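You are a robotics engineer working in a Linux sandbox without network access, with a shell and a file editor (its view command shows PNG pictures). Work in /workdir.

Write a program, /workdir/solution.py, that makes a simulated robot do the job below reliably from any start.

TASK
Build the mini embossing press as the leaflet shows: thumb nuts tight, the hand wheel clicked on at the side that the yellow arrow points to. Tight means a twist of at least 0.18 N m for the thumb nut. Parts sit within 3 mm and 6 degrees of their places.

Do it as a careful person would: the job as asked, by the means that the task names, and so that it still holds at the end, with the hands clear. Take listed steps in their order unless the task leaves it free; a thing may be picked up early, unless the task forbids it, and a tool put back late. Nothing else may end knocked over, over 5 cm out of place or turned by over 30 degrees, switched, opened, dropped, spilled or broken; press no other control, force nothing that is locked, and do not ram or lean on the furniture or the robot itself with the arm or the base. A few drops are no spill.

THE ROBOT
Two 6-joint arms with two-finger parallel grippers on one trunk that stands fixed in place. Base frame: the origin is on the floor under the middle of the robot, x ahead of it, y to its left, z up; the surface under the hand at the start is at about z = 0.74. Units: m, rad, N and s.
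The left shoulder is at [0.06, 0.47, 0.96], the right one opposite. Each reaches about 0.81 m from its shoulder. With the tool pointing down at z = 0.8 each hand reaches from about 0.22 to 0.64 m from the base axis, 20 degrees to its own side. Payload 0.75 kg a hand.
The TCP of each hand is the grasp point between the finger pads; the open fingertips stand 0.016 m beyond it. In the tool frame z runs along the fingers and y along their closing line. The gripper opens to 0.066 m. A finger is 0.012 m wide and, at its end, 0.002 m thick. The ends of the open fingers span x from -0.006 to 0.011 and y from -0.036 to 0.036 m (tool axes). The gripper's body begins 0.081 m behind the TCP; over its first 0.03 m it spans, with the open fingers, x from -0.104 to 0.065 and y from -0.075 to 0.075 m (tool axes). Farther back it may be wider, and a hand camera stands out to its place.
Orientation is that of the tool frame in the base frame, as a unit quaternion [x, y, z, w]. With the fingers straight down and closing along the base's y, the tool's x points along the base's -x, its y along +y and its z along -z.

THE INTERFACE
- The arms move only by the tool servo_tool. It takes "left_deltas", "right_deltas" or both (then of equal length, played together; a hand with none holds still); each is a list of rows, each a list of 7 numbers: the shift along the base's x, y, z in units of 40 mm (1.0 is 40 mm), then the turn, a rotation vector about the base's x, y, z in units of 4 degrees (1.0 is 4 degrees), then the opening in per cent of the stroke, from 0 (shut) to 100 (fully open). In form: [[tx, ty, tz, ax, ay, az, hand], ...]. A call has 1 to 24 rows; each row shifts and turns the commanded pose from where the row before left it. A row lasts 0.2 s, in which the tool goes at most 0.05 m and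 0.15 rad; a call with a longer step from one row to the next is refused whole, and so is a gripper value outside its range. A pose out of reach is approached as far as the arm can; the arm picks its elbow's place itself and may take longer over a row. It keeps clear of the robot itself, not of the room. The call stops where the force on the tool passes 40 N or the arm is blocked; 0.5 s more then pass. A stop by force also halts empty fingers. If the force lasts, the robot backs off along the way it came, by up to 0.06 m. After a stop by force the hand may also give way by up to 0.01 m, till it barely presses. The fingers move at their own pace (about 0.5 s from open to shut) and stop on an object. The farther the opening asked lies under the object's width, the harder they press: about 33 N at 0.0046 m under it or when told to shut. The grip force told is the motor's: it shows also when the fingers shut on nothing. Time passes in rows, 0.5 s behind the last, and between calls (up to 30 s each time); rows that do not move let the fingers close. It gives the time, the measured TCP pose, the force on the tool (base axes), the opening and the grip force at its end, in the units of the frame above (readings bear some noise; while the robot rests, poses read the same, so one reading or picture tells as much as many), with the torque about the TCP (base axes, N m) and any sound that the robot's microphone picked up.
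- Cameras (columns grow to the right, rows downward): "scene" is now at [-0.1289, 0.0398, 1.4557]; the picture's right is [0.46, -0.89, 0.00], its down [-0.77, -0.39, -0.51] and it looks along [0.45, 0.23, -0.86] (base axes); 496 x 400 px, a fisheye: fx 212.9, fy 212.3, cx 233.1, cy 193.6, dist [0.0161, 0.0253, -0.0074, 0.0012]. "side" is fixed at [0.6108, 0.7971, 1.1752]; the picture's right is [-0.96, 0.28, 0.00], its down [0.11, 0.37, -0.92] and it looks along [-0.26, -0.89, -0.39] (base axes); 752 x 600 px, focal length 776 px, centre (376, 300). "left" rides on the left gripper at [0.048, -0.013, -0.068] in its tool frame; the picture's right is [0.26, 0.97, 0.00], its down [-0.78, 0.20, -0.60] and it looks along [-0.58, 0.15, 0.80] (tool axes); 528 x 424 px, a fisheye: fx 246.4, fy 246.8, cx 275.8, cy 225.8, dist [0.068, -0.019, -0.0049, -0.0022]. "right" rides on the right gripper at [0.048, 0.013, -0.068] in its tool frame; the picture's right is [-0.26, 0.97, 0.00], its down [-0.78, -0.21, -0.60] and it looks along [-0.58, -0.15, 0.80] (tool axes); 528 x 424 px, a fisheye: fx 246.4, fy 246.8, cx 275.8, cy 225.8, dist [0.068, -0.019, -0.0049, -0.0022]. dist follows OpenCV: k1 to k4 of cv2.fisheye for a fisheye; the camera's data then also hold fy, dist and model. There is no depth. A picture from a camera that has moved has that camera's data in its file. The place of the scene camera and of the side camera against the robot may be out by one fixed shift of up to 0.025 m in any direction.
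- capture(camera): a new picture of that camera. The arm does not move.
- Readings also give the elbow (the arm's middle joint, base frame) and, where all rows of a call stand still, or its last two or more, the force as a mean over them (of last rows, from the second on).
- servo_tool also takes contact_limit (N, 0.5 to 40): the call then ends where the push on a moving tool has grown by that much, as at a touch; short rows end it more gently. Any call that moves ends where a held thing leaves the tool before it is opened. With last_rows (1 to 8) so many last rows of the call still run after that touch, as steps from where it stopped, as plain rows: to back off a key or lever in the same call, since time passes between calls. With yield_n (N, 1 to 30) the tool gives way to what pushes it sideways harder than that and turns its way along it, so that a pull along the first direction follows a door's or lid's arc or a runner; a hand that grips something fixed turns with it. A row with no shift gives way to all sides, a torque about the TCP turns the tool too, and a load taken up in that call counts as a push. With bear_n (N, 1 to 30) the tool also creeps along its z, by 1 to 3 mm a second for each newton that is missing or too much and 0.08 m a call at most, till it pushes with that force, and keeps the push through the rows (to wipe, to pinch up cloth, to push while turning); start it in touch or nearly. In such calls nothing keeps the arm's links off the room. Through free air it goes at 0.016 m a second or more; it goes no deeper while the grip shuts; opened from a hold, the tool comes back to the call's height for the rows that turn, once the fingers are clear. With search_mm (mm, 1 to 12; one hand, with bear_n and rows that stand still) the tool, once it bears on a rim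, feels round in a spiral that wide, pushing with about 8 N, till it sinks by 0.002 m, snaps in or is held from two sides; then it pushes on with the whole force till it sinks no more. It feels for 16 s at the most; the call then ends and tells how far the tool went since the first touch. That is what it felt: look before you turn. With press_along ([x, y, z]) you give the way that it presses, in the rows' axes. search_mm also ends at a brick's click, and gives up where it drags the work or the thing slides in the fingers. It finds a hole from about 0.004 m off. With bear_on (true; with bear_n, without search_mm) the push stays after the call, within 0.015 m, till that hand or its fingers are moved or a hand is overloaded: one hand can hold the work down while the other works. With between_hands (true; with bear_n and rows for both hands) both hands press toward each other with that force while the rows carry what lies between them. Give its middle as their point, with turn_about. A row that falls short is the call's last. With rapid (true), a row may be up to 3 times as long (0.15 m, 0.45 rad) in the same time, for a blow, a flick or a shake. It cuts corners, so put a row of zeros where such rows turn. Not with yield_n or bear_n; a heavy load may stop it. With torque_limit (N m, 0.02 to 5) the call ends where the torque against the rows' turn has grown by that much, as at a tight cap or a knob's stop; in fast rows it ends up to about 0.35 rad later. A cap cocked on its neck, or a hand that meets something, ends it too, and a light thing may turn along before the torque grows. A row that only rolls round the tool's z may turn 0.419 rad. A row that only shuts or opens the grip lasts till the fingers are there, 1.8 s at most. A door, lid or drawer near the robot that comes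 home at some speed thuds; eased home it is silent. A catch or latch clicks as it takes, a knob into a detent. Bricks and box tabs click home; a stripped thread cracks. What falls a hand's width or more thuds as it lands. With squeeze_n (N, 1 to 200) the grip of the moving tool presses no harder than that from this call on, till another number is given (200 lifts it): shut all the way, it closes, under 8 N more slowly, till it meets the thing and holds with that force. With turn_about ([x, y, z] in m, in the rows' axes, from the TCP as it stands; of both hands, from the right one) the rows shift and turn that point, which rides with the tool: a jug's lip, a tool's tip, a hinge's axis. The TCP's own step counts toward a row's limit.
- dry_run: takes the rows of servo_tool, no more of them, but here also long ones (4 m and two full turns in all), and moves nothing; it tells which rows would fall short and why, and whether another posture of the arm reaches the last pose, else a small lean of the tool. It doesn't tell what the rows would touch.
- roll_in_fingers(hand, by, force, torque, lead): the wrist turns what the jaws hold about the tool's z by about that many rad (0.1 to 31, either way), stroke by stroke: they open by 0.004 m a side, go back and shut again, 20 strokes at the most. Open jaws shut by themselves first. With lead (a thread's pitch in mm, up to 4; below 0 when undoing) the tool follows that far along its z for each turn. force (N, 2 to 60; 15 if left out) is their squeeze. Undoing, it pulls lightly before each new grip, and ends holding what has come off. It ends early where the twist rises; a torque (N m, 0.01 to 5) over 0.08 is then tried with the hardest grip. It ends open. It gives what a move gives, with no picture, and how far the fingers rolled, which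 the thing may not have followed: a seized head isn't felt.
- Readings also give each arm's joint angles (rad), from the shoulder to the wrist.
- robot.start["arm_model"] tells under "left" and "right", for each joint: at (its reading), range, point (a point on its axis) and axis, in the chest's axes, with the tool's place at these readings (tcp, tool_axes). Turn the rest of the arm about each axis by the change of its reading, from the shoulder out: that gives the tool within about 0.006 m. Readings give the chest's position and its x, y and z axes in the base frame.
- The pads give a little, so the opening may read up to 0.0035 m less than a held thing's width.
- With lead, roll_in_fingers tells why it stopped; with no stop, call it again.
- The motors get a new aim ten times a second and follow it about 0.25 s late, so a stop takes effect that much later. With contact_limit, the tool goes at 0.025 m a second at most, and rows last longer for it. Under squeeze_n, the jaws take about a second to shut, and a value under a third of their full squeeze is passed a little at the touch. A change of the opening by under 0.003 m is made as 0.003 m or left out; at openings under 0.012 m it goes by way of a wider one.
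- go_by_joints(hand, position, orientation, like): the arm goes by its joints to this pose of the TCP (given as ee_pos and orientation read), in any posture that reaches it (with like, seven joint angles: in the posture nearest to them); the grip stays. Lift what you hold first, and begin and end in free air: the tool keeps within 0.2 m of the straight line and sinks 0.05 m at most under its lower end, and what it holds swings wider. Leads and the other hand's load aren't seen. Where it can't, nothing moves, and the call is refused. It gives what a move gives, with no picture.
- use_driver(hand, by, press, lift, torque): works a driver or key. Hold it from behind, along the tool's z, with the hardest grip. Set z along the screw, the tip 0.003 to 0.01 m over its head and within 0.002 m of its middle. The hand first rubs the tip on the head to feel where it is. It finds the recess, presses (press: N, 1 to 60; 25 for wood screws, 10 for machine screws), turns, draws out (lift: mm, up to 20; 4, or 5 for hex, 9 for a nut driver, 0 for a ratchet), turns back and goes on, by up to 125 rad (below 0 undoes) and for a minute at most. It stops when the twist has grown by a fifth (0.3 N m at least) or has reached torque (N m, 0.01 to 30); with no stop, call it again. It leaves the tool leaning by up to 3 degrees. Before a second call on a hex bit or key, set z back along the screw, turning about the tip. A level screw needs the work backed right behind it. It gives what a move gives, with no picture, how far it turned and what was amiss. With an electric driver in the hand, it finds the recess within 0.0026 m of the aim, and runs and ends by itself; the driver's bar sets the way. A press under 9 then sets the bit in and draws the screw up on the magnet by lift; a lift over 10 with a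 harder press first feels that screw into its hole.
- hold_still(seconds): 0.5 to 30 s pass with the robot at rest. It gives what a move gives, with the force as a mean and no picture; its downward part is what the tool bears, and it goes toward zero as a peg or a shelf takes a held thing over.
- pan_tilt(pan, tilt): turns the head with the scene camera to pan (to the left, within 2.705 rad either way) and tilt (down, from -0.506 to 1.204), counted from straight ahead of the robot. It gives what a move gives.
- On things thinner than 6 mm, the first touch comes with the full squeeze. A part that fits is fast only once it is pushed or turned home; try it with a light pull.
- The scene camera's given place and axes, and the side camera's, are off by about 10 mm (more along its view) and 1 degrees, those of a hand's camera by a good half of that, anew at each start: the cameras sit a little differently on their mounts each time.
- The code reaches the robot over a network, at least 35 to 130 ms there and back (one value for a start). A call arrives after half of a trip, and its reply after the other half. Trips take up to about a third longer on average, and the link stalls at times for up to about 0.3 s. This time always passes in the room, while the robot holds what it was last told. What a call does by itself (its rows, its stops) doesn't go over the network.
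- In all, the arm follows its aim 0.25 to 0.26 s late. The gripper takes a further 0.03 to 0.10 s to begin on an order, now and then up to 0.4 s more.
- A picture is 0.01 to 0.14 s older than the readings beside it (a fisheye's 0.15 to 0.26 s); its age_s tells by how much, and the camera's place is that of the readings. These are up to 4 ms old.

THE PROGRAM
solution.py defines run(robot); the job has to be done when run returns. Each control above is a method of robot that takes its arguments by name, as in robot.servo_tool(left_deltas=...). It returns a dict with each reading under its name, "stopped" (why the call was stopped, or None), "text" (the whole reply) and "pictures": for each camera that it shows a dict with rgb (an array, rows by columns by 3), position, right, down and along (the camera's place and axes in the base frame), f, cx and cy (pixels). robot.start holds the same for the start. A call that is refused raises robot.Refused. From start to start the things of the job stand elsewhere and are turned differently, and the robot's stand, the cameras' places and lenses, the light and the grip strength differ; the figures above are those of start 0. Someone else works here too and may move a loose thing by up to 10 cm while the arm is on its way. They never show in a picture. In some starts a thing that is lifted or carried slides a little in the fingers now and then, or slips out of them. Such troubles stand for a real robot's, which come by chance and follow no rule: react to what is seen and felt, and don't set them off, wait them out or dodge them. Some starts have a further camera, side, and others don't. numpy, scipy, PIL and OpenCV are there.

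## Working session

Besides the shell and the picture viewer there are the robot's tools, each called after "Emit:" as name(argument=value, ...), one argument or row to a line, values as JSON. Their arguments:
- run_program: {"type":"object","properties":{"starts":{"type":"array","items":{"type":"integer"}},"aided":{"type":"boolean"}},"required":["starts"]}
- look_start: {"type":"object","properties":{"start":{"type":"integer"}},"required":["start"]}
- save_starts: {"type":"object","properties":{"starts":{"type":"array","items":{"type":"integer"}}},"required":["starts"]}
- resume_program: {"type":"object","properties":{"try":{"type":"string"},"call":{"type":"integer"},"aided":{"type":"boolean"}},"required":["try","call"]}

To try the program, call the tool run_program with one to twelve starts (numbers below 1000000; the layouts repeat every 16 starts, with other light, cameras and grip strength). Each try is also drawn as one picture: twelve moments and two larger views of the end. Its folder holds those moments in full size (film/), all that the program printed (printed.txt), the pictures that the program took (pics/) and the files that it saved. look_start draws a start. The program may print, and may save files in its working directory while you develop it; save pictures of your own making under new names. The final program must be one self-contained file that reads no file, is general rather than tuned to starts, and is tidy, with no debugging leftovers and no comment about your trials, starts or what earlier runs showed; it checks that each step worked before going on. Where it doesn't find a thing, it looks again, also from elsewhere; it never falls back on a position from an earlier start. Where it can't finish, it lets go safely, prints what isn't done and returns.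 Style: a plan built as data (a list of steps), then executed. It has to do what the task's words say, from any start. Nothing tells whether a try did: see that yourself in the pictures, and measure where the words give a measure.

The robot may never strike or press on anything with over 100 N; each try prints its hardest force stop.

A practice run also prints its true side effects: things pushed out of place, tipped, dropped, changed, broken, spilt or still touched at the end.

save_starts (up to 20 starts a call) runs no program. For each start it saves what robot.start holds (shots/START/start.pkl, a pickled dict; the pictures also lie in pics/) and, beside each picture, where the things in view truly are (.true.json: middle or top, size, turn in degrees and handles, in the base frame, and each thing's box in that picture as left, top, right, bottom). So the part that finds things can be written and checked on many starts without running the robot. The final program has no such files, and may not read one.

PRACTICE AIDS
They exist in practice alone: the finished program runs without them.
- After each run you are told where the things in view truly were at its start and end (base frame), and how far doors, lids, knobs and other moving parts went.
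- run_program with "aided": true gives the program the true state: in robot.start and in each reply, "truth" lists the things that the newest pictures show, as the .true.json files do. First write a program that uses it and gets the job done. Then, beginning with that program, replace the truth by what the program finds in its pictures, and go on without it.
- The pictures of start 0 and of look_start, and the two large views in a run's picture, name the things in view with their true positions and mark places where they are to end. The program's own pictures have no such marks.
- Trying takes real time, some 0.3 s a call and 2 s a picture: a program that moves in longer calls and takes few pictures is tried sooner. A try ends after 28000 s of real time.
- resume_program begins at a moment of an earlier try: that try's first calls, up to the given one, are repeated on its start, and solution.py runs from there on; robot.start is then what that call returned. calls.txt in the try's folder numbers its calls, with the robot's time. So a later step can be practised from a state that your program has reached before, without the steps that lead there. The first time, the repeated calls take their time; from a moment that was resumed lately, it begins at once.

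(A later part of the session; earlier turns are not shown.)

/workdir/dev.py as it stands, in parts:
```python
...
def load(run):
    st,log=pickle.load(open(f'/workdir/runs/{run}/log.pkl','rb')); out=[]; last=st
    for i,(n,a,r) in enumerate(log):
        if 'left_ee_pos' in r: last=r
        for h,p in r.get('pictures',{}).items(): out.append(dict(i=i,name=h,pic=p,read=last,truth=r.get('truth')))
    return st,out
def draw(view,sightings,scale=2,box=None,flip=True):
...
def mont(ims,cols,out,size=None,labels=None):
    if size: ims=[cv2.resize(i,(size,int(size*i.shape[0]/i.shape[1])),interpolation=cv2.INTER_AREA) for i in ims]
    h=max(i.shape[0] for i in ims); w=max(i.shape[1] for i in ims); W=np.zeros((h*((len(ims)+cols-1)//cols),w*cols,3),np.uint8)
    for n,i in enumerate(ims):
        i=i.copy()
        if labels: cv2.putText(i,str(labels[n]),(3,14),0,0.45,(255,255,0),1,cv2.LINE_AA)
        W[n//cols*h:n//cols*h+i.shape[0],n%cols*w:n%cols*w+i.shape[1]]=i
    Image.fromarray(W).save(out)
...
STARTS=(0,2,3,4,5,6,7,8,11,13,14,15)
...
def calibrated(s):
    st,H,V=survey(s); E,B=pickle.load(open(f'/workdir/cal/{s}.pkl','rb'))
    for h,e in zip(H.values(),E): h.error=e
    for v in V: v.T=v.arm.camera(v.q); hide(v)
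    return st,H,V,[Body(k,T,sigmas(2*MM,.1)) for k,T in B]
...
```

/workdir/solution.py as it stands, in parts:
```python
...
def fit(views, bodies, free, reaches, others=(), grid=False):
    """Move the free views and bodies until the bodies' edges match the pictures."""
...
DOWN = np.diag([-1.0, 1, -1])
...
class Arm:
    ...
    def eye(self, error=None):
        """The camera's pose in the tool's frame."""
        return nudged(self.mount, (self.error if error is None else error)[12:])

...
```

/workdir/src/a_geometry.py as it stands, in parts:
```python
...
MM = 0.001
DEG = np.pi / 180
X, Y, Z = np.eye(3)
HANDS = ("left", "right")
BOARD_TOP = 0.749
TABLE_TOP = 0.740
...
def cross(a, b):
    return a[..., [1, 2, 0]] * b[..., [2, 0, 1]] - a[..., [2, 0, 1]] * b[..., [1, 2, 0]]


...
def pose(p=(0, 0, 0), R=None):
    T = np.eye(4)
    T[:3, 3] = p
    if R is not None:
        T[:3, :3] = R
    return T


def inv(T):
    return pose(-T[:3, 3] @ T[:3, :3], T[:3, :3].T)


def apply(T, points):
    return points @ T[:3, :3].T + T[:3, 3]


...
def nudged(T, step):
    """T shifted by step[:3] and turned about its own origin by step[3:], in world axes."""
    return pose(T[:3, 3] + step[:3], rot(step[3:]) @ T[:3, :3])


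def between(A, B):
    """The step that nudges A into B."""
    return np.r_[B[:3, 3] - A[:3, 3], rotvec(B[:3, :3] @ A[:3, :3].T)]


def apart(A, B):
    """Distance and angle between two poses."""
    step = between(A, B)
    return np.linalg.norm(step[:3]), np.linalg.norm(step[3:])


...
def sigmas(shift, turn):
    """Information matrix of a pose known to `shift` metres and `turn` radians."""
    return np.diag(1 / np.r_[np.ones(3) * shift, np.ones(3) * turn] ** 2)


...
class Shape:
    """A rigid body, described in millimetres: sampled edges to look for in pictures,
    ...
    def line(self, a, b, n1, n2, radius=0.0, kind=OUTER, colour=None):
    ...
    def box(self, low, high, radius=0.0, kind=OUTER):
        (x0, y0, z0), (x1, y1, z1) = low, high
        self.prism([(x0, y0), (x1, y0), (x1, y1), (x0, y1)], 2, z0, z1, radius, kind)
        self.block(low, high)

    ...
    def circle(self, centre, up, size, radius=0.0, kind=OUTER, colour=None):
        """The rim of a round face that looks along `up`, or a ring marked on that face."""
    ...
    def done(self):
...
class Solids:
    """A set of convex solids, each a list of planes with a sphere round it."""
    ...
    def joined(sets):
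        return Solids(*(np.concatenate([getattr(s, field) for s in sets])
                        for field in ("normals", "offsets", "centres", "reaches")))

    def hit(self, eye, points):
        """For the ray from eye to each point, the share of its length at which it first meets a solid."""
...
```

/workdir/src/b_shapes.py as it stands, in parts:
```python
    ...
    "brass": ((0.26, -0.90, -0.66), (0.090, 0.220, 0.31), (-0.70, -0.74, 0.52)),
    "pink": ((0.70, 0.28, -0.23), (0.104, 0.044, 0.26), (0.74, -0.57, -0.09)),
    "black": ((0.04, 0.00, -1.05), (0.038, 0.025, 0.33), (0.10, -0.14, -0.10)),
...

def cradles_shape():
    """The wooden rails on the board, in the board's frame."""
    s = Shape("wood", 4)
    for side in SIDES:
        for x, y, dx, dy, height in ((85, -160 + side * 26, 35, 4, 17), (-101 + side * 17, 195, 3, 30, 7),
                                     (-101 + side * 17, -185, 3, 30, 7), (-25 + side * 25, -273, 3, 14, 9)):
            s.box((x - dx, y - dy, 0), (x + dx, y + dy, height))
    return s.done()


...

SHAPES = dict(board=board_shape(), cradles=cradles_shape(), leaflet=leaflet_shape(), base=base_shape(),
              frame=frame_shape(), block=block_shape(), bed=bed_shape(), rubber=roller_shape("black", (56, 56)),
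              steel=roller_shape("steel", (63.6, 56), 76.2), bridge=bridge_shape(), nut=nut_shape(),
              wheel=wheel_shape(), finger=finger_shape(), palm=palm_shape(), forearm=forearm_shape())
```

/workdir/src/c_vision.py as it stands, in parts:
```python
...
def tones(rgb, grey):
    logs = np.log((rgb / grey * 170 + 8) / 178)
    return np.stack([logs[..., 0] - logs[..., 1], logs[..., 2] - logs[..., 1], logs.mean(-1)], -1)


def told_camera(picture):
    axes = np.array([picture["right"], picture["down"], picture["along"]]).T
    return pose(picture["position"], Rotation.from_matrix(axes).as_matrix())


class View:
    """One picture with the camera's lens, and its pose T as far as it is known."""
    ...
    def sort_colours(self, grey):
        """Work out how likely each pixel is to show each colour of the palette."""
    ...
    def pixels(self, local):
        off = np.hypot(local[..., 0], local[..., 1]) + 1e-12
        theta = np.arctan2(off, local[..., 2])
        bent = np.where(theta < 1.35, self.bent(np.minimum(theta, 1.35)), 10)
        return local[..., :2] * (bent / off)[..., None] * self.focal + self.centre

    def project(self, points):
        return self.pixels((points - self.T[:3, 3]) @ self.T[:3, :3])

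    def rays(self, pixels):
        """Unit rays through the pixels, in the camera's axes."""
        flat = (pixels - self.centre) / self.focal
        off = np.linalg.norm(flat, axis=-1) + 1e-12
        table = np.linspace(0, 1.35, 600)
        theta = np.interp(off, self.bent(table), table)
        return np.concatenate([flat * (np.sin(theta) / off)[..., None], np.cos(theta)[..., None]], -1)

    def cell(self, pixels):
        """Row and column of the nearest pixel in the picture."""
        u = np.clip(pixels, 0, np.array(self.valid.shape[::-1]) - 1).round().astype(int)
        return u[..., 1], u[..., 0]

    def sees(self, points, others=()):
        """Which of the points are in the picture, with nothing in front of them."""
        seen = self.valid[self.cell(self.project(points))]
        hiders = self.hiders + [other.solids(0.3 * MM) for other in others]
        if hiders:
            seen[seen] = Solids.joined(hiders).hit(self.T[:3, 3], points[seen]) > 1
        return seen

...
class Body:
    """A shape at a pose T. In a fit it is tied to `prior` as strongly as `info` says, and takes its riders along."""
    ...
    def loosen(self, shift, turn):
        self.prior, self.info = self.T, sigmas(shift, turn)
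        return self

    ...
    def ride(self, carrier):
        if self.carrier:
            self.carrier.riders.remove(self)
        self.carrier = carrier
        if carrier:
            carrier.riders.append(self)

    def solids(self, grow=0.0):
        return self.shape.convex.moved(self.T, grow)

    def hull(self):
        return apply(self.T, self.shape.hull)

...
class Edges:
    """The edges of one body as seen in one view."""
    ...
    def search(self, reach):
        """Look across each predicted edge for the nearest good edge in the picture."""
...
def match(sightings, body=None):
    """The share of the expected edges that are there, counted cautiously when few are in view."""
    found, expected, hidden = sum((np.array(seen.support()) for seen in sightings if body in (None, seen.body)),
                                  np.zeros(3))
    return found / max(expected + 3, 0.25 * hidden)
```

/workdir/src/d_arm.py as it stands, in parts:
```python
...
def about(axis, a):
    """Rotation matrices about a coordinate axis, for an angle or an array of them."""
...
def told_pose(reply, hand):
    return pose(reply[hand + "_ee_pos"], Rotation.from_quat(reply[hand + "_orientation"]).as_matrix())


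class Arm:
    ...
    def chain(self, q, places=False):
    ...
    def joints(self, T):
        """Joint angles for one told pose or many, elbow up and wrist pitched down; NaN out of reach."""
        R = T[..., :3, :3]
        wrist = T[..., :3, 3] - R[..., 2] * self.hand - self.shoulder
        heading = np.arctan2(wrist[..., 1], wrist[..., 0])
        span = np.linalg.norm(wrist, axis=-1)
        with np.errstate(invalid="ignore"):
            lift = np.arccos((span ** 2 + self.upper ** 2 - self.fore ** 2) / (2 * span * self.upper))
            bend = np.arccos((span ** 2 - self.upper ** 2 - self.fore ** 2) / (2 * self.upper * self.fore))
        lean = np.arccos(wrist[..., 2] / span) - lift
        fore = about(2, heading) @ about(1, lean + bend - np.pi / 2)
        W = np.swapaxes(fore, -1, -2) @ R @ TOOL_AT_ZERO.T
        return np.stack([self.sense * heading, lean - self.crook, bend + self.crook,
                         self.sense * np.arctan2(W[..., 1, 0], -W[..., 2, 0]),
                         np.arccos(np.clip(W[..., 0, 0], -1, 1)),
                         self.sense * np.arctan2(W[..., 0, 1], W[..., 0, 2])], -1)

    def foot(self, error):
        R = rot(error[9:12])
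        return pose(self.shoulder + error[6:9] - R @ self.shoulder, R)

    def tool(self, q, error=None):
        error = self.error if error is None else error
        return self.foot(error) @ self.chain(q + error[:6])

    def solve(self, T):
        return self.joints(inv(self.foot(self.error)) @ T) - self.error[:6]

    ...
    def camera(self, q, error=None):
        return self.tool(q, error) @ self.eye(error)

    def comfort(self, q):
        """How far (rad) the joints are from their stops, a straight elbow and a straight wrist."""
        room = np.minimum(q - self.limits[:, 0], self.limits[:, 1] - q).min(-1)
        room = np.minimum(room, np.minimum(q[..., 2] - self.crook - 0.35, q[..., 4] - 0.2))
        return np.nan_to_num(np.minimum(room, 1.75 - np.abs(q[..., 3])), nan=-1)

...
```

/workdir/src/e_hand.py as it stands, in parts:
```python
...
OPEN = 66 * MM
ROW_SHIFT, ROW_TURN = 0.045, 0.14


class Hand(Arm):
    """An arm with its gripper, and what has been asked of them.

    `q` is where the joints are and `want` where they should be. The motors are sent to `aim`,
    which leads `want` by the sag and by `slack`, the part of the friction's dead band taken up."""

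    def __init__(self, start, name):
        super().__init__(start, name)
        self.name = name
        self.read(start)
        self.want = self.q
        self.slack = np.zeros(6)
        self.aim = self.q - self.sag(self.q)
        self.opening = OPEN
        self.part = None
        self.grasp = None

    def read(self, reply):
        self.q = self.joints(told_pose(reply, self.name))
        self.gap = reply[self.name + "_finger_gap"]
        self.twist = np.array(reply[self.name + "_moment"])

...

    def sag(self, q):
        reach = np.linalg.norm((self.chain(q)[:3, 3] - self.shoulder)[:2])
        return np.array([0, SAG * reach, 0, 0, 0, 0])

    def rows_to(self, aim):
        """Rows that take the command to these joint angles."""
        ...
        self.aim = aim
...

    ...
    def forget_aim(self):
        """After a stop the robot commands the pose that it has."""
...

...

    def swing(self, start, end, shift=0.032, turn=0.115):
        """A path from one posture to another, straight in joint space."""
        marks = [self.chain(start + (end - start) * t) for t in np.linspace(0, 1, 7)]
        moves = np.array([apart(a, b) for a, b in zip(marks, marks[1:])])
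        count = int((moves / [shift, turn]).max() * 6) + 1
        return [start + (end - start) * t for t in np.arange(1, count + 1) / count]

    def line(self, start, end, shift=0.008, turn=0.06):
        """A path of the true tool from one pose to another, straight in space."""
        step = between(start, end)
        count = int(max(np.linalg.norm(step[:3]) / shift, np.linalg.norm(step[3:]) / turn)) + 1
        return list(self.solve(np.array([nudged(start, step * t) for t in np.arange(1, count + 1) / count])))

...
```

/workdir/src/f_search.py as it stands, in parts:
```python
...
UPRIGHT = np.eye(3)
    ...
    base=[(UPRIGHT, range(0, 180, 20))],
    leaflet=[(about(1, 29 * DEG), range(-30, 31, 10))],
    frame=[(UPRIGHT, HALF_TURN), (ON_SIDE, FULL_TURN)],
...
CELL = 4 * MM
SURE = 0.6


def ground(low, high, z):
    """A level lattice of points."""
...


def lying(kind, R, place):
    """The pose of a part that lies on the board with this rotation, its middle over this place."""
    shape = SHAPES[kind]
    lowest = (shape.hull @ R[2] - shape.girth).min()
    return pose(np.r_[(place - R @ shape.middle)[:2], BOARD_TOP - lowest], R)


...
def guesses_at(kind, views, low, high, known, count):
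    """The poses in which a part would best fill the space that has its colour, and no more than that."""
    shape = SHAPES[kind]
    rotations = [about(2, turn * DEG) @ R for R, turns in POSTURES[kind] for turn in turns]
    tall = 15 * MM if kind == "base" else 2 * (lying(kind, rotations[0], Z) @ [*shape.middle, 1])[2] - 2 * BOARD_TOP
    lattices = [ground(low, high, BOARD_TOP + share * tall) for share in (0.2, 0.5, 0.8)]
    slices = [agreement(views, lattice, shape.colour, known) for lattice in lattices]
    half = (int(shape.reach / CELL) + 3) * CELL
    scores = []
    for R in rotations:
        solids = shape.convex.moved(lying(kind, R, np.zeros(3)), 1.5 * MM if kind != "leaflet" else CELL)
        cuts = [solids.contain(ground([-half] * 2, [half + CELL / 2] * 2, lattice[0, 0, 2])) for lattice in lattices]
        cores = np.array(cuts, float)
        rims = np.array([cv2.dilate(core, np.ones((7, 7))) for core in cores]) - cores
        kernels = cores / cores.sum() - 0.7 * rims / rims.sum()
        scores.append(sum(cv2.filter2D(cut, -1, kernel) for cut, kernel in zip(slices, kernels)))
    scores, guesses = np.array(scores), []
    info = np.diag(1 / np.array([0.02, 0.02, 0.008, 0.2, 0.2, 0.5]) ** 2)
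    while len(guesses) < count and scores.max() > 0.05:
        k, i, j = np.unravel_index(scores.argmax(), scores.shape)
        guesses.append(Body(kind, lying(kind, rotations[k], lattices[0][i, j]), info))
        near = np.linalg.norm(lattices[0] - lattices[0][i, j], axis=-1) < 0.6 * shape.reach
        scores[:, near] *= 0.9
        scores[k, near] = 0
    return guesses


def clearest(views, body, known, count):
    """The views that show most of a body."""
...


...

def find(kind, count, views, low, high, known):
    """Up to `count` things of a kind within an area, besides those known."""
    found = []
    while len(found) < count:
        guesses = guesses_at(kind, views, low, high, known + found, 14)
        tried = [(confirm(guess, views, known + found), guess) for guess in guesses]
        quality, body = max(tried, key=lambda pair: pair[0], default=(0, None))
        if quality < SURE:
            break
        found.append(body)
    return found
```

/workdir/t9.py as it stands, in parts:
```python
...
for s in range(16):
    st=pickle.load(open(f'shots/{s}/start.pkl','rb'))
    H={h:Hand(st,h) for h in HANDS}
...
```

View /workdir/v/a.png

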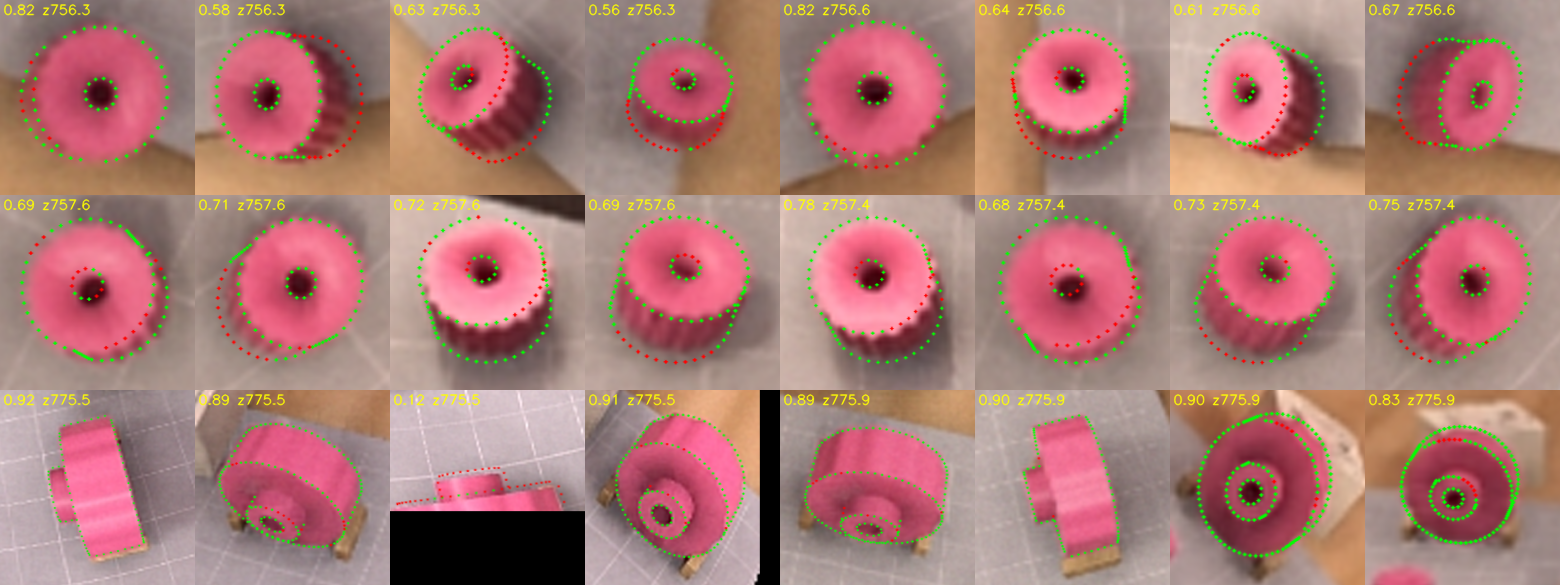

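```bash
cd /workdir; cat > t22.py <<'E'
exec(open('dev.py').read())
R=[]
for s in STARTS:
    st,log=pickle.load(open(f'runs/009_start{s}/log.pkl','rb'))
    for n in HANDS:
        h=Hand(st,n); C=h.chain(h.aim); A=[];Q=[]
        for name,k,r in log:
            if name!='servo_tool': continue
            for row in k[n+'_deltas']: C=nudged(C,np.r_[np.array(row[:3])*.04,np.array(row[3:6])*4*DEG])
            h.read(r); A.append(h.joints(C)); Q.append(h.q)
        R.append((s,n,np.array(A[-17:]),np.array(Q[-17:])))
pickle.dump(R,open('trims.pkl','wb'))
ims=[]
for j in range(6):
    im=np.full((300,520,3),255,np.uint8); cv2.line(im,(260,0),(260,300),(200,200,200)); cv2.line(im,(0,150),(520,150),(200,200,200))
    sc=(20,5,10,14,14,14)[j]
    for m in range(-40,41,5): cv2.line(im,(260+m*sc,147),(260+m*sc,153),(0,0,0)); cv2.line(im,(257,150+m*sc),(263,150+m*sc),(0,0,0))
    for s,n,A,Q in R:
        da=np.diff(A[:,j])*1000; dq=np.diff(Q[:,j])*1000; lag=(A-Q)[:,j]*1000; lag-=(np.percentile(lag,5)+np.percentile(lag,95))/2
        for i in range(16): cv2.circle(im,(int(260+(lag[i]+da[i])*sc),int(150-dq[i]*sc)),2,(255,0,0) if abs(da[i])>.05 else (0,0,255),-1)
    ims.append(im)
mont(ims,3,'v/a.png')
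for s,n,A,Q in R[:12]: lag=(A-Q)*1000; print(s,n[0],(np.percentile(lag,95,axis=0)-np.percentile(lag,5,axis=0))/2)
s,n,A,Q=R[3]; print(np.c_[(A-A[0])[:,:3],(Q-Q[0])[:,:3],(A-A[0])[:,3:5],(Q-Q[0])[:,3:5]].__mul__(1000).round(1))
E
python3 t22.py
```

```text
0 l [ 2.72 15.16  7.42  2.31  5.24  5.51]
0 r [4.04 3.93 7.65 2.81 6.15 6.45]
2 l [ 5.   15.63  4.12  3.84  6.92  5.47]
2 r [3.1  1.85 4.03 4.9  4.99 6.76]
3 l [ 2.18 16.11  8.71  3.22  7.11  4.68]
3 r [4.52 4.16 7.93 5.11 8.03 5.31]
4 l [ 3.61  1.6  10.02  6.3   7.48  7.67]
4 r [3.53 5.13 8.65 5.45 7.18 7.73]
5 l [3.92 1.64 7.48 2.79 4.94 5.04]
5 r [ 3.5  13.    5.62  3.42  8.11  5.17]
6 l [3.68 4.84 3.3  2.2  5.75 4.96]
6 r [2.34 2.98 3.66 3.64 6.33 6.01]
[[  0.    0.    0.    0.    0.    0.    0.    0.    0.    0. ]
 [  7.8   1.   -2.9   9.6   0.5  -3.1  12.7   0.   12.8  -0.5]
 [ -1.8   1.6  -2.9  -0.9   0.4  -2.3   2.1   0.7   4.9  -1.9]
 [  7.7   2.1  -2.9  11.6   1.7  -4.5   2.1   1.7  -1.1   0.3]
 [ -3.5   2.1  -2.9   1.2   1.8  -4.9  14.1   3.3   9.7   3.9]
 [  1.6   6.3  -7.6   0.7   4.5  -5.   14.1   3.3  20.4   3.6]
 [  3.7   7.8 -12.    4.5   9.3 -17.8  -3.1   3.3  -2.6   6.9]
 [  5.4   7.9 -12.    5.    8.4 -16.6  -3.1  10.6   0.1   7. ]
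 [  5.8   7.9 -12.    4.8  10.  -18.6  -3.1  16.5   2.6  16.3]
 [  1.2  12.2 -12.    2.2  11.5 -19.7  -3.1  -4.3   3.4  -0.2]
 [  6.9  15.6 -12.    4.8  15.9 -18.9  -3.1   6.7  -2.5   8.6]
 [  8.   15.5 -16.4   7.9  17.2 -21.2  -3.1   6.7  -1.6   2.7]
 [ -0.8  15.5 -16.4   5.5  17.3 -21.    9.9   9.1   7.1   3. ]
 [ -2.3  15.6 -16.4  -0.1  17.3 -20.7   9.9  14.5  10.3  14.3]
 [  4.8  15.5 -16.4   5.6  17.9 -22.1   9.9   1.1   7.8   2.2]
 [ -1.   15.6 -16.4   3.1  18.2 -22.7   9.9  15.6  10.7  11.1]
 [ -1.2  15.6 -16.8   2.9  17.3 -20.8   9.9  15.6  11.3   8.6]]
```

View /workdir/v/a.png

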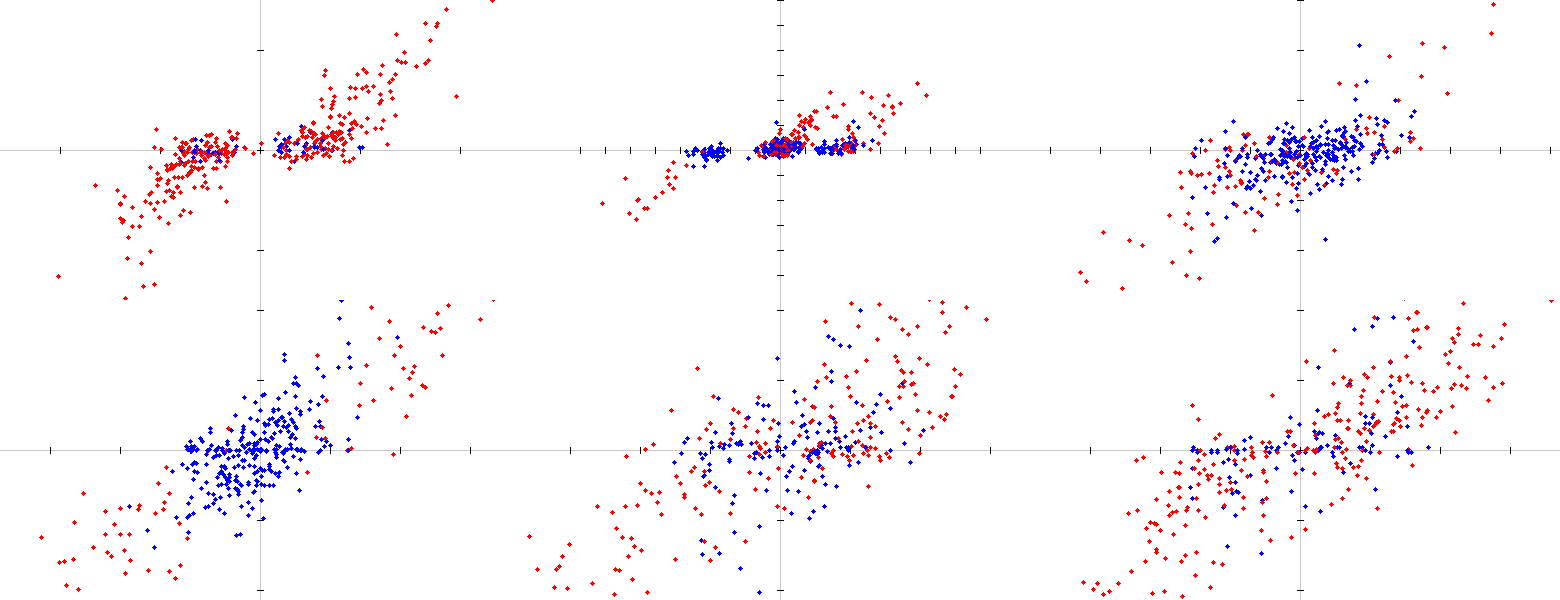

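```bash
cd /workdir; cat > t23.py <<'E'
exec(open('dev.py').read())
D=[];J=[]
for s in STARTS[:6]:
    st,P=load(f'009_start{s}'); H={h:Hand(st,h) for h in HANDS}
    for n in HANDS:
        h=H[n]; d=[];j=[]
        for p in P:
            if p['name']!=n: continue
            Tc=told_camera(p['pic'])@inv(h.mount); d.append(between(told_pose(p['read'],n),Tc)); qq=np.array(p['read'][n+'_joint angles'])[[0,1,3,4,5,6]]
            j.append(np.r_[h.joints(Tc)-qq, h.joints(Tc)-h.joints(told_pose(p['read'],n))])
        D.append(np.array(d)); J.append(np.array(j))
print(np.std(np.concatenate(D),0)*1000, np.mean(np.concatenate(D),0)*1000); print(np.std(np.concatenate(J),0)*1000); print((D[0]*1000).round(1)); print((J[0]*1000).round(1))
E
python3 t23.py
```

```text
[0.44 0.36 0.26 1.2  1.09 1.04] [-0.02 -0.01  0.07 -0.15 -0.37  0.5 ]
[1.26 1.59 2.15 1.49 1.69 2.04 1.24 1.4  2.07 1.73 1.75 2.26]
[[ 0.1 -0.3 -0.  -1.6  1.1  0. ]
 [ 0.4 -0.8  0.2 -2.3 -1.   0.3]
 [ 0.1 -0.2  0.1 -0.  -0.5  1. ]
 [ 0.5  0.3 -0.1  0.7  0.1 -0.7]
 [-0.1 -0.3  0.4 -1.5  1.2  1.3]
 [ 0.2  0.2 -0.3 -1.6  0.9  0.4]
 [ 0.7  0.2 -0.  -1.2  0.4 -0.2]
 [-0.3 -0.4  0.2 -0.6  0.8 -0.4]]
[[ 0.1  0.4 -0.5  1.1 -1.9 -0.4 -0.6  1.  -1.   2.2  0.1 -1.6]
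 [ 1.6  2.1 -2.3 -0.7 -0.3  3.4  0.5  0.8 -2.   1.6 -0.9  0.2]
 [-0.   1.1 -1.2  0.5 -0.3  0.4  0.6  0.2 -0.4 -0.5 -0.2  1.8]
 [-0.9  2.1 -2.6  2.4  2.3 -2.7 -1.   1.3 -1.9  0.2  0.9 -2. ]
 [ 0.6 -0.2 -1.   0.7 -1.3  0.6 -0.   0.2 -1.7  1.7  1.6  1. ]
 [-2.   0.6  1.6  2.6 -1.8 -2.8 -1.5  0.4  0.7  4.1 -1.7 -3.7]
 [-2.4  2.2 -1.6  1.7  1.1 -1.6 -2.3  0.5 -0.5  1.1 -0.6 -3. ]
 [ 0.5 -0.3 -1.3  0.8 -0.4  1.7  0.6  0.3 -1.2  1.2  0.9 -0.3]]
```

```bash
cd /workdir; python3 - <<'E'
p='/workdir/src/b_shapes.py'; s=open(p).read()
s=s.replace('"pink": ((0.70, 0.28, -0.23), (0.104, 0.044, 0.26), (0.74, -0.57, -0.09)),','"pink": ((0.69, 0.26, -0.35), (0.110, 0.058, 0.36), (0.55, -0.45, 0.10)),')
s=s.replace('''def cradles_shape():''','''def furniture_shape():
    """The table and the beam that carries the arms, in the robot's frame."""
    s = Shape("wood", 5000)
    s.box((150, -1000, 700), (1200, 1000, TABLE_TOP / MM))
    s.box((-200, -700, 700), (150, 700, 900))
    return s.done()


def cradles_shape():''').replace("SHAPES = dict(board=","SHAPES = dict(furniture=furniture_shape(), board=")
open(p,'w').write(s)
p='/workdir/src/f_search.py'; s=open(p).read()
s=s.replace("SURE = 0.6\n",'''SURE = 0.55
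# Things that look much the same when turned about by a half turn, and the y of the point they turn about.
NEAR_TWINS = dict(base=0, steel=0, wheel=-18 * MM)
''').replace("    leaflet=[","    board=[(UPRIGHT, range(0, 180, 6))],\n    leaflet=[")
s=s.replace('''    return pose(np.r_[(place - R @ shape.middle)[:2], BOARD_TOP - lowest], R)''','''    level = TABLE_TOP if kind in ("board", "leaflet") else BOARD_TOP
    return pose(np.r_[(place - R @ shape.middle)[:2], level - lowest], R)''')
s=s.replace('''    tall = 15 * MM if kind == "base" else 2 * (lying(kind, rotations[0], Z) @ [*shape.middle, 1])[2] - 2 * BOARD_TOP
    lattices = [ground(low, high, BOARD_TOP + share * tall) for share in (0.2, 0.5, 0.8)]
''','''    standing = Body(kind, lying(kind, rotations[0], Z))
    top = standing.T[2, 3] if kind == "base" else standing.hull()[:, 2].max()
    lattices = [ground(low, high, BOARD_TOP + share * (top - BOARD_TOP)) for share in (0.2, 0.5, 0.8)]
''')
s=s.replace('''        found.append(body)
    return found''','''        found.append(right_way_round(body, views, known + found))
    return found''').replace('''def find(''','''def right_way_round(body, views, known):
    if body.kind not in NEAR_TWINS:
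        return body
    twin = Body(body.kind, body.T @ pose(2 * Y * NEAR_TWINS[body.kind], about(2, np.pi)))
    rivals = body.loosen(5 * MM, 0.1), twin.loosen(5 * MM, 0.1)
    views = clearest(views, body, known, 8)
    return max(rivals, key=lambda rival: match(fit(views, [rival], [rival], (4, 3, 2), known)))


def find(''')
open(p,'w').write(s)

p='/workdir/src/e_hand.py'; s=open(p).read()
s=s.replace('''class Hand(Arm):''','''MIRROR = np.diag([1.0, -1, 1, 1])


class Bulk:
    """Several bodies taken as one, to tell clearances."""

    def __init__(self, bodies):
        self.solids = Solids.joined([body.solids() for body in bodies])
        self.points = np.concatenate([body.hull() for body in bodies])
        self.girth = np.concatenate([body.shape.girth for body in bodies])

    def clearance(self, other, T, limit):
        """The gap between this bulk and another placed at T, at most limit."""
        return min(self.solids.distance(apply(T, other.points), other.girth, limit),
                   other.solids.distance(apply(inv(T), self.points), self.girth, limit))


class Hand(Arm):''')
s=s.replace('''        self.part = None
        self.grasp = None
''','''        self.side = 1 if name == "left" else -1
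        self.load = None
        self.grasp = None
''')
s=s.replace('''    def sag(self, q):''','''    def gripper(self, T, gap):
        """The two fingers and the palm, with the tool at T."""
        out = pose(Y * gap / 2)
        return [Body("finger", T @ out), Body("finger", T @ MIRROR @ out),
                Body("palm", T if self.side > 0 else T @ MIRROR)]

    def forearm(self, q):
        """The forearm's pose."""
        _, places, axes = self.chain(q + self.error[:6], True)
        along = axes[3] * self.sense
        return self.foot(self.error) @ pose(places[3], np.c_[along, axes[1], cross(along, axes[1])])

    def bodies(self):
        return self.gripper(self.T, self.gap) + [Body("forearm", self.forearm(self.q))]

    def sag(self, q):''')
a=s.index("    def swing("); b=s.index("    def line(")
s=s[:a]+'''    def swing(self, start, end, shift=0.034, turn=0.12):
        """A path from one posture to another, straight in joint space and gentle at its ends."""
        marks = [self.chain(start + (end - start) * t) for t in np.linspace(0, 1, 7)]
        moves = np.array([apart(a, b) for a, b in zip(marks, marks[1:])])
        return [start + (end - start) * t for t in eased((moves / [shift, turn]).max() * 6)]

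    def line(self, start, end, shift=0.008, turn=0.06):
        """A path of the true tool from one pose to another, straight in space."""
        step = between(start, end)
        rows = max(np.linalg.norm(step[:3]) / shift, np.linalg.norm(step[3:]) / turn)
        return list(self.solve(np.array([nudged(start, step * t) for t in eased(rows)])))

    def leaning(self, x, y, z, heading, tilt):
        """Poses whose camera looks along `heading` and whose fingers lean away from the shoulder."""
        x, y, z, heading, tilt = np.broadcast_arrays(x, y, z, heading, tilt)
        out = np.arctan2(y - self.shoulder[1], x - self.shoulder[0])
        T = np.tile(np.eye(4), x.shape + (1, 1))
        T[..., :3, :3] = about(2, out) @ about(1, -tilt) @ about(2, heading - out) @ DOWN
        T[..., :3, 3] = np.stack([x, y, z], -1)
        return T
'''
s=s.replace('''class Bulk:''','''def eased(rows):
    """Shares of a way at the end of each row, for a move that would take that many rows at full speed."""
    speeds = np.r_[0.5, np.ones(int(rows)), 0.6, 0.25]
    return np.cumsum(speeds) / speeds.sum()


class Bulk:''').replace("ROW_SHIFT, ROW_TURN = 0.045, 0.14\n\n\nMIRROR","ROW_SHIFT, ROW_TURN = 0.048, 0.145\nMIRROR")
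open(p,'w').write(s)
E
cat > src/g_cell.py <<'E'
# ---------------------------------------------------------------- moving and looking

class Trouble(Exception):
    """Something did not go as it should."""


ROOM = 18 * MM
LIFTS = [np.array([0, shoulder, elbow, 0, pitch, 0]) for shoulder, elbow, pitch in
         ((0, 0, 0), (-0.15, 0, 0.15), (-0.4, 0.3, 0.1), (-0.3, 0, 0.3), (-0.7, 0.5, 0.2))]


class Lookouts:
    """The poses, well above everything on the table, from which one hand may take a picture."""

    def __init__(self, hand, view):
        self.hand, self.view = hand, view
        self.tools = hand.leaning(*np.meshgrid(
            np.arange(0.25, 0.63, 0.04), hand.side * np.arange(-0.14, 0.57, 0.04), (0.925, 0.975),
            np.arange(0, 360, 30) * DEG, np.array([0, 15, 30, 42]) * DEG)).reshape(-1, 4, 4)
        self.update(np.inf)

    def update(self, farthest):
        """Keep those that the arm reaches as now calibrated, and map the part of the picture between the fingers."""
        hand, view = self.hand, self.view
        q = hand.solve(self.tools)
        usable = (hand.comfort(q) > 0.1) & (self.tools[:, 0, 3] < farthest)
        self.q, self.cameras = q[usable], self.tools[usable] @ hand.eye()
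        rows, columns = np.nonzero(view.valid)
        ends = apply(hand.eye(), view.rays(np.c_[columns, rows]))
        fingers = Solids.joined([finger.solids(4 * MM) for finger in hand.gripper(np.eye(4), OPEN)[:2]])
        free = np.zeros(view.valid.shape, np.uint8)
        free[rows, columns] = fingers.hit(hand.eye()[:3, 3], ends) > 1
        self.margin = cv2.distanceTransform(free, cv2.DIST_L2, 5) / view.focal[0]

    def sight(self, points):
        """For each lookout and point: how far off it is, and by what angle it is clear of fingers and frame."""
        local = (points - self.cameras[:, None, :3, 3]) @ self.cameras[:, :3, :3]
        return np.linalg.norm(local, axis=-1), self.margin[self.view.cell(self.view.pixels(local))]

    def varied(self, centre, radius, farthest, count, taken):
        """Postures that all show a ball, as unlike each other and those already taken as can be."""
        distance, margin = (v[:, 0] for v in self.sight(centre[None]))
        spare = np.minimum(margin - radius / distance, 2 * (farthest - distance))
        q = self.q[spare >= min(0, np.sort(spare)[-8 * count])]
        scale, chosen = np.array([2, 1.5, 1.5, 1.5, 1.5, 0.6]), []
        for _ in range(count):
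            others = np.array(taken + chosen or [q.mean(0)])
            chosen.append(q[np.linalg.norm((q[:, None] - others) * scale, axis=2).min(1).argmax()])
        return chosen


class Cell:
    """The robot, and what it knows of the things before it."""

    def __init__(self, robot):
        self.robot = robot
        self.hands = [Hand(robot.start, name) for name in HANDS]
        self.lookouts = {hand: Lookouts(hand, View(robot.start["pictures"][hand.name])) for hand in self.hands}
        self.furniture = Body("furniture", np.eye(4))
        self.things = []

    def other(self, hand):
        return self.hands[hand is self.hands[0]]

    def command(self, tool, **arguments):
        reply = getattr(self.robot, tool)(**arguments)
        for hand in self.hands:
            hand.read(reply)
            if hand.load:
                hand.load.put(hand.T @ hand.grasp)
        return reply

    def play(self, rows, still=1, **options):
        """Send each hand its rows. Returns the last reply; a stop raises Trouble."""
        count = max(map(len, rows.values())) + still
        rows = {hand.name + "_deltas": own + [[0] * 6 + own[-1][6:]] * (count - len(own))
                for hand, own in rows.items()}
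        for first in range(0, count, 24):
            reply = self.command("servo_tool", **{name: own[first:first + 24] for name, own in rows.items()}, **options)
            if reply["stopped"]:
                for hand in self.hands:
                    if hand.name + "_deltas" in rows:
                        hand.forget_aim()
                raise Trouble(reply["stopped"])
        return reply

    def follow(self, hand, path, still=1):
        """Lead a free arm along a path of joint angles."""
        if not np.isfinite(path).all():
            raise Trouble("out of reach")
        self.play({hand: hand.rows(path)}, still)
        hand.want = hand.q

    def slide(self, hand, T, speed=0.012):
        self.follow(hand, hand.line(hand.T, T, speed))

    def set_fingers(self, hand, opening):
        hand.opening = opening
        self.play({hand: hand.rows_to(hand.aim)})

    def obstacles(self, hand=None, but=()):
        """Everything that stands about, with the other arm if a hand is given."""
        arm = self.other(hand).bodies() if hand else []
        return Bulk([body for body in [self.furniture] + self.things + arm if body not in but])

    def route(self, hand, goal):
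        """A path to a posture that keeps clear of everything, or None."""
        load = [Body(hand.load.kind, hand.grasp)] if hand.load else []
        world = self.obstacles(hand, [hand.load])
        gripper, forearm = Bulk(hand.gripper(np.eye(4), max(hand.gap, hand.opening)) + load), \
            Bulk([Body("forearm", np.eye(4))])

        def room(q):
            return min(world.clearance(gripper, hand.tool(q), ROOM), world.clearance(forearm, hand.forearm(q), ROOM))

        ends = [(hand.tool(q)[:3, 3], room(q)) for q in (hand.q, goal)]

        def clear(q):
            place = hand.tool(q)[:3, 3]
            wanted = min(ROOM, *(gap - 2 * MM + 0.15 * np.linalg.norm(place - end) for end, gap in ends))
            return room(q) >= wanted and (hand.comfort(q) > min(0, hand.comfort(hand.q)) - 0.1)

        options = sorted(([hand.q, hand.q + up, goal + down, goal] for up in LIFTS for down in LIFTS),
                         key=lambda marks: np.linalg.norm(np.diff(marks, axis=0), axis=1).sum())
        for marks in options:
            legs = [(a, b) for a, b in zip(marks, marks[1:]) if (a != b).any()]
            if all(clear(q) for a, b in legs for q in hand.swing(a, b, 0.015, 0.1)):
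                return [q for a, b in legs for q in hand.swing(a, b)] or [goal]
        return None

    def travel(self, hand, goal):
        """Go to a posture, after sending the other arm home if it is in the way."""
        path = self.route(hand, goal) if np.isfinite(goal).all() else None
        if path is None and np.isfinite(goal).all():
            self.park(self.other(hand))
            path = self.route(hand, goal)
        if path is None:
            raise Trouble("no clear way for the " + hand.name + " arm")
        self.follow(hand, path, 2)

    def park(self, hand):
        home = hand.solve(hand.leaning(0.33, 0.38 * hand.side, 1.0, -0.4 * hand.side, 0))
        path = self.route(hand, home) if np.abs(hand.q - home).max() > 0.1 else None
        if path:
            self.follow(hand, path, 0)

    def snap(self, hand):
        view = View(self.robot.capture(camera=hand.name)["pictures"][hand.name], hand)
        hand.want, hand.q = hand.want + view.q - hand.q, view.q
        view.gap, view.beside = hand.gap, [body.solids() for body in self.other(hand).bodies()[:3]]
        self.mask_fingers(view, 1 * MM)
        return view

    def mask_fingers(self, view, margin):
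        view.hiders = view.beside + [finger.solids(margin)
                                     for finger in view.arm.gripper(view.arm.tool(view.q), view.gap)[:2]]

    def tour(self, hand, postures):
        """Take a picture in each of these postures, nearest first."""
        views, postures = [], list(postures)
        while postures:
            goal = postures.pop(int(np.abs(np.array(postures) - hand.q).max(1).argmin()))
            try:
                self.travel(hand, goal)
            except Trouble:
                continue
            views.append(self.snap(hand))
        return views
E
cat > src/h_survey.py <<'E'
# ---------------------------------------------------------------- the first survey

KIT = dict(leaflet=1, frame=2, bed=2, bridge=1, wheel=1, nut=4, block=2, rubber=1, steel=1)
TABLE_LOW, TABLE_HIGH = np.array([0.2, -0.62]), np.array([0.72, 0.62])
LEVEL = np.diag(1 / np.array([0.05, 0.05, 1e-5, 1e-5, 1e-5, 0.2]) ** 2)


def levelled(T, z):
    return pose([*T[:2, 3], z], about(2, np.arctan2(T[1, 0], T[0, 0])))


class Survey(Cell):
    """Finds the things on the table, and with them how the arms and their cameras truly stand."""

    def glimpse_base(self):
        """Where the head camera roughly sees the base."""
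        for pan in (0, 0.35, -0.35):
            self.command("pan_tilt", pan=pan, tilt=0.9)
            view = View(self.robot.capture(camera="scene")["pictures"]["scene"])
            for guess in guesses_at("base", [view], TABLE_LOW, TABLE_HIGH, [], 1):
                return guess.T[:3, 3]
        raise Trouble("the base is not in sight")

    def balance(self, views, place):
        """Take each camera's colours against the grey of the board round the base."""
        points = ground(place - 0.17, place + 0.17, BOARD_TOP).reshape(-1, 3)
        for hand in self.hands:
            own = [view for view in views if view.arm is hand]
            rgb = np.concatenate([view.smooth[view.cell(view.project(points[view.sees(points)]))] for view in own])
            hand.grey = np.median(rgb[(np.abs(tones(rgb, USUAL_GREY)) < [0.25, 0.15, 0.6]).all(1)], 0)
            for view in own:
                view.sort_colours(hand.grey)

    def adjust(self, views, bodies, reaches):
        """Fit arms, views and bodies together. The first body stays level at its height."""
        for reach in reaches:
            for body in bodies:
                body.loosen(10 * MM, 0.2)
            bodies[0].info = LEVEL
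            sightings = fit(views, bodies, self.hands + views + bodies, [reach], self.things)
            for view in views:
                self.mask_fingers(view, 1 * MM)
        return sightings

    def calibrate(self, place):
        """Look at the base from many sides until both arms' errors are known. Returns the pictures."""
        views, sights = [], {}
        for _ in range(3):
            for hand in self.hands:
                if sum(view.arm is hand for view in sights) < 4:
                    self.park(self.other(hand))
                    taken = [view.q for view in views if view.arm is hand]
                    views += self.tour(hand, self.lookouts[hand].varied(place + 0.02 * Z, 0.12, 0.33, 7, taken))
            self.balance(views, place)
            for view in views:
                self.mask_fingers(view, 5 * MM)
                for seen in find("base", 1, [view], place - 0.17, place + 0.17, []) if view not in sights else []:
                    sights[view] = seen.T
        if any(sum(view.arm is hand for view in sights) < 2 for hand in self.hands):
            raise Trouble("a hand camera does not find the base")
        poses = list(sights.values())
        base = Body("base", levelled(min(poses, key=lambda T: sum(apart(T, U)[0] for U in poses)), BOARD_TOP + 16 * MM))
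        self.things = [base]
        for view, T in sights.items():
            T = min(T, T @ pose(R=about(2, np.pi)), key=lambda U: apart(U, base.T)[1])
            view.T = base.T @ inv(T) @ view.T
        for shift, turn in ((20 * MM, 5 * DEG), (3 * MM, 1 * DEG), (0.2 * MM, 0.05 * DEG)):
            for view in sights:
                view.info = sigmas(shift, turn)
            self.adjust(list(sights), [base], [4])
        for view in views:
            view.T = view.arm.camera(view.q)
        self.adjust(views, [base], [8, 5, 3, 2])
        self.things = [right_way_round(base, views, [])]
        return views

    def cover(self, low, high, views, wanted):
        """More pictures, until every spot of an area has been in about that many from near by."""
        points = ground(low, high, BOARD_TOP + 0.02)[::10, ::10].reshape(-1, 3)

        def worth(distance):
            return np.clip((0.42 - distance) / 0.14, 0, 1)

        lack = wanted - sum(view.sees(points) * worth(np.linalg.norm(points - view.T[:3, 3], axis=1)) for view in views)
        offers, chosen = {}, {hand: [] for hand in self.hands}
        for hand, lookouts in self.lookouts.items():
            distance, margin = lookouts.sight(points)
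            offers[hand] = worth(distance) * (margin > 0.08)
        for _ in range(14):
            gains = {hand: offer @ np.maximum(lack, 0) ** 2 for hand, offer in offers.items()}
            hand = max(gains, key=lambda hand: gains[hand].max())
            if gains[hand].max() < 0.05 * len(points):
                break
            best, cameras = gains[hand].argmax(), self.lookouts[hand].cameras[:, :3, 3]
            chosen[hand].append(self.lookouts[hand].q[best])
            lack = lack - offers[hand][best]
            offers[hand][np.linalg.norm(cameras - cameras[best], axis=1) < 0.07] = 0
        return [view for hand, postures in chosen.items() for view in self.tour(hand, postures)]

    def known(self, kind):
        return [thing for thing in self.things if thing.kind == kind]

    def survey(self):
        for hand in self.hands:
            self.park(hand)
        place = self.glimpse_base()
        for lookouts in self.lookouts.values():
            lookouts.update(place[0] + 0.07)
        views = self.calibrate(place)
        self.base = self.things[0]
        place = self.base.T[:3, 3]
        for lookouts in self.lookouts.values():
            lookouts.update(place[0] + 0.07)
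        self.low, self.high = place[:2] - [0.24, 0.43], place[:2] + [0.19, 0.43]
        for wanted in (2.5, 4, 5.5):
            views += self.cover(self.low, self.high, views, wanted)
            if not self.known("board"):
                for board in find("board", 1, views, self.low - 0.05, self.high + 0.05, self.things):
                    board.T = levelled(board.T, BOARD_TOP)
                    board.T = board.T @ pose(R=about(2, np.pi * (board.T[0, 0] < 0)))
                    self.things.insert(0, board)
                    self.adjust(views, self.things, [6, 4, 2])
                    self.things.append(Body("cradles", board.T))
                    self.things[-1].ride(board)
            for kind, count in KIT.items():
                beyond = 0.3 * X[:2] * (kind == "leaflet")
                self.things += find(kind, count - len(self.known(kind)), views, self.low + beyond,
                                    self.high + beyond, [thing for thing in self.things if thing.kind != "board"])
            self.adjust(views, [thing for thing in self.things if not thing.carrier], [4, 3, 2, 2])
            if self.known("board") and all(len(self.known(kind)) == count for kind, count in KIT.items()):
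                break
        for lookouts in self.lookouts.values():
            lookouts.update(place[0] + 0.1)
        return views
E
cat > harness.py <<'E'
import pickle, time, traceback
class Tap:
    """development only: records calls"""
    def __init__(self,robot): self.r=robot; self.start=robot.start; self.Refused=robot.Refused; self.log=[]; self.t=0
    def __getattr__(self,n):
        def f(**k):
            r=getattr(self.r,n)(**k); self.log.append((n,k,r)); self.t=r.get('t',self.t); return r
        return f
    def save(self): pickle.dump((self.start,self.log),open('log.pkl','wb'))
NOTES=open('notes.txt','w') if __name__!='dev' else None
def note(*a):
    print(*a,file=NOTES,flush=True)
np.set_printoptions(precision=2,suppress=True,linewidth=200)
E
cat > x3.py <<'E'
def run(robot):
    tap=Tap(robot); cell=Survey(tap)
    try:
        views=cell.survey()
        print(len(views),[b.kind[:3] for b in cell.things],round(tap.t))
    except Exception: print(traceback.format_exc()[-600:])
    pickle.dump(([h.error for h in cell.hands],[(b.kind,b.T) for b in cell.things],[h.grey for h in cell.hands]),open('cal.pkl','wb'))
    tap.save()
E
cat > t24.py <<'E'
# offline dry test: a fake robot that moves perfectly and replays nearest pictures is not possible; test the pieces
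exec(open('dev.py').read())
class Fake:
    def __init__(s,st): s.start=st
for s in (5,11,2):
    st=pickle.load(open(f'shots/{s}/start.pkl','rb')); t=time.time(); c=Survey(Fake(st)); print('init',time.time()-t,[len(l.q) for l in c.lookouts.values()])
    g=guesses_at('base',[View(st['pictures']['scene'])],TABLE_LOW,TABLE_HIGH,[],1); place=g[0].T[:3,3]; print(place)
    for h in c.hands:
        L=c.lookouts[h]; L.update(place[0]+.07); Q=L.varied(place+.02*Z,.12,.33,7,[]); print(np.array(Q)); t=time.time()
        print([None if (p:=c.route(h,q)) is None else len(p) for q in Q],time.time()-t)
mont([np.repeat((np.clip(l.margin*400,0,255)).astype(np.uint8)[::-1,::-1,None],3,2) for l in c.lookouts.values()],2,'v/a.png'); print([l.margin.max() for l in c.lookouts.values()])
st,H,V,B=calibrated(5); b=Body('furniture',np.eye(4)); s_=Shape('wood',10); s_.box((-200,-700,700),(150,700,900)); SHAPES['furniture']=s_.done(); b=Body('furniture',np.eye(4)); ims=[]
for v in (V[12],V[13],V[2],View(st['pictures']['side'])):
    e=Edges(v,b); e.search(2); ims.append(draw(v,[e],1,flip=False))
mont(ims,4,'v/b.png',size=400)
E
python3 t24.py
```

```text
init 0.6126039028167725 [11901, 11896]
[0.58 0.08 0.76]
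[[ 0.43  0.79  0.65  0.    1.44  2.52]
 [ 0.57  0.01  2.03 -0.    0.37 -2.57]
 [ 0.57  0.01  2.03 -0.    0.37  2.66]
 [ 0.42  0.58  1.   -0.    1.56 -2.72]
 [ 0.75  0.29  1.64 -0.    1.21  0.23]
 [ 0.9   0.57  1.37 -0.    0.47  1.95]
 [ 0.69 -0.02  2.07  0.    0.36  0.17]]
[20, 29, 21, 29, 7, 14, 10] 0.16547036170959473
[[ 0.81  0.32  1.6   0.    0.49  2.91]
 [ 0.76  0.72  0.77  0.    1.38 -2.38]
 [ 0.91  0.33  1.58  0.    0.49 -0.66]
 [ 1.1   0.79  0.96 -0.    0.66  1.62]
 [ 0.85  0.78  0.74 -0.    1.1  -0.2 ]
 [ 0.71  0.41  1.37 -0.    0.83 -2.95]
 [ 0.63  0.66  0.96  0.    1.    2.72]]
[21, 29, 17, 11, 13, 34, 21] 0.17548656463623047
init 0.46883535385131836 [11879, 11890]
[ 0.47 -0.11  0.76]
[[ 0.71  0.39  1.67 -0.    0.35  2.8 ]
 [ 0.86  0.71  0.78 -0.    1.66 -2.28]
 [ 0.92  0.16  1.83 -0.    0.42 -1.69]
 [ 1.25  0.76  0.87 -0.    1.25  1.25]
 [ 1.19  0.48  1.35 -0.    0.58  0.14]
 [ 1.03  0.42  1.29 -0.    1.17 -1.59]
 [ 0.76  0.77  0.76  0.    1.09  2.33]]
[21, 29, 25, 9, 13, 24, 16] 0.16074061393737793
[[ 0.94  0.82  0.67  0.    1.13  2.51]
 [ 0.56 -0.3   2.45 -0.    0.46 -2.58]
 [ 0.66 -0.39  2.43  0.    0.36  2.76]
 [ 0.9   0.13  1.87  0.    1.14  0.38]
 [ 0.54  0.19  1.61  0.    1.34 -2.6 ]
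 [ 0.42  0.38  1.35 -0.    1.15  2.51]
 [ 1.07  0.3   1.63  0.    0.48  2.11]]
[17, 29, 21, 7, 29, 20, None] 0.863527774810791
init 0.45052242279052734 [11890, 11890]
[ 0.54 -0.04  0.76]
[[ 0.65  0.72  0.75 -0.    1.67 -2.49]
 [ 0.81  0.15  1.85  0.    0.41  2.91]
 [ 0.81  0.15  1.85  0.    0.41 -1.8 ]
 [ 1.15  0.87  0.74 -0.    1.01  1.68]
 [ 1.03  0.42  1.29  0.    1.17 -1.06]
 [ 0.57  0.56  1.13 -0.    0.93  2.67]
 [ 0.86  0.24  1.73 -0.    0.45  0.34]]
[29, 21, 25, None, 20, 21, 10] 0.8779683113098145
[[ 0.52  0.68  0.85 -0.    1.35  2.61]
 [ 0.69 -0.02  2.06  0.    0.36 -2.45]
 [ 0.69 -0.02  2.06  0.    0.36  2.26]
 [ 0.53  0.51  1.12  0.    1.51 -2.61]
 [ 0.89  0.3   1.63  0.    1.22  0.36]
 [ 0.99  0.6   1.31  0.    0.5   2.03]
 [ 0.99  0.09  1.93 -0.    0.39 -0.06]]
[20, 29, 17, 29, 7, 14, 13] 0.15935635566711426
[np.float64(0.40952506003441747), np.float64(0.3976643549931514)]
```

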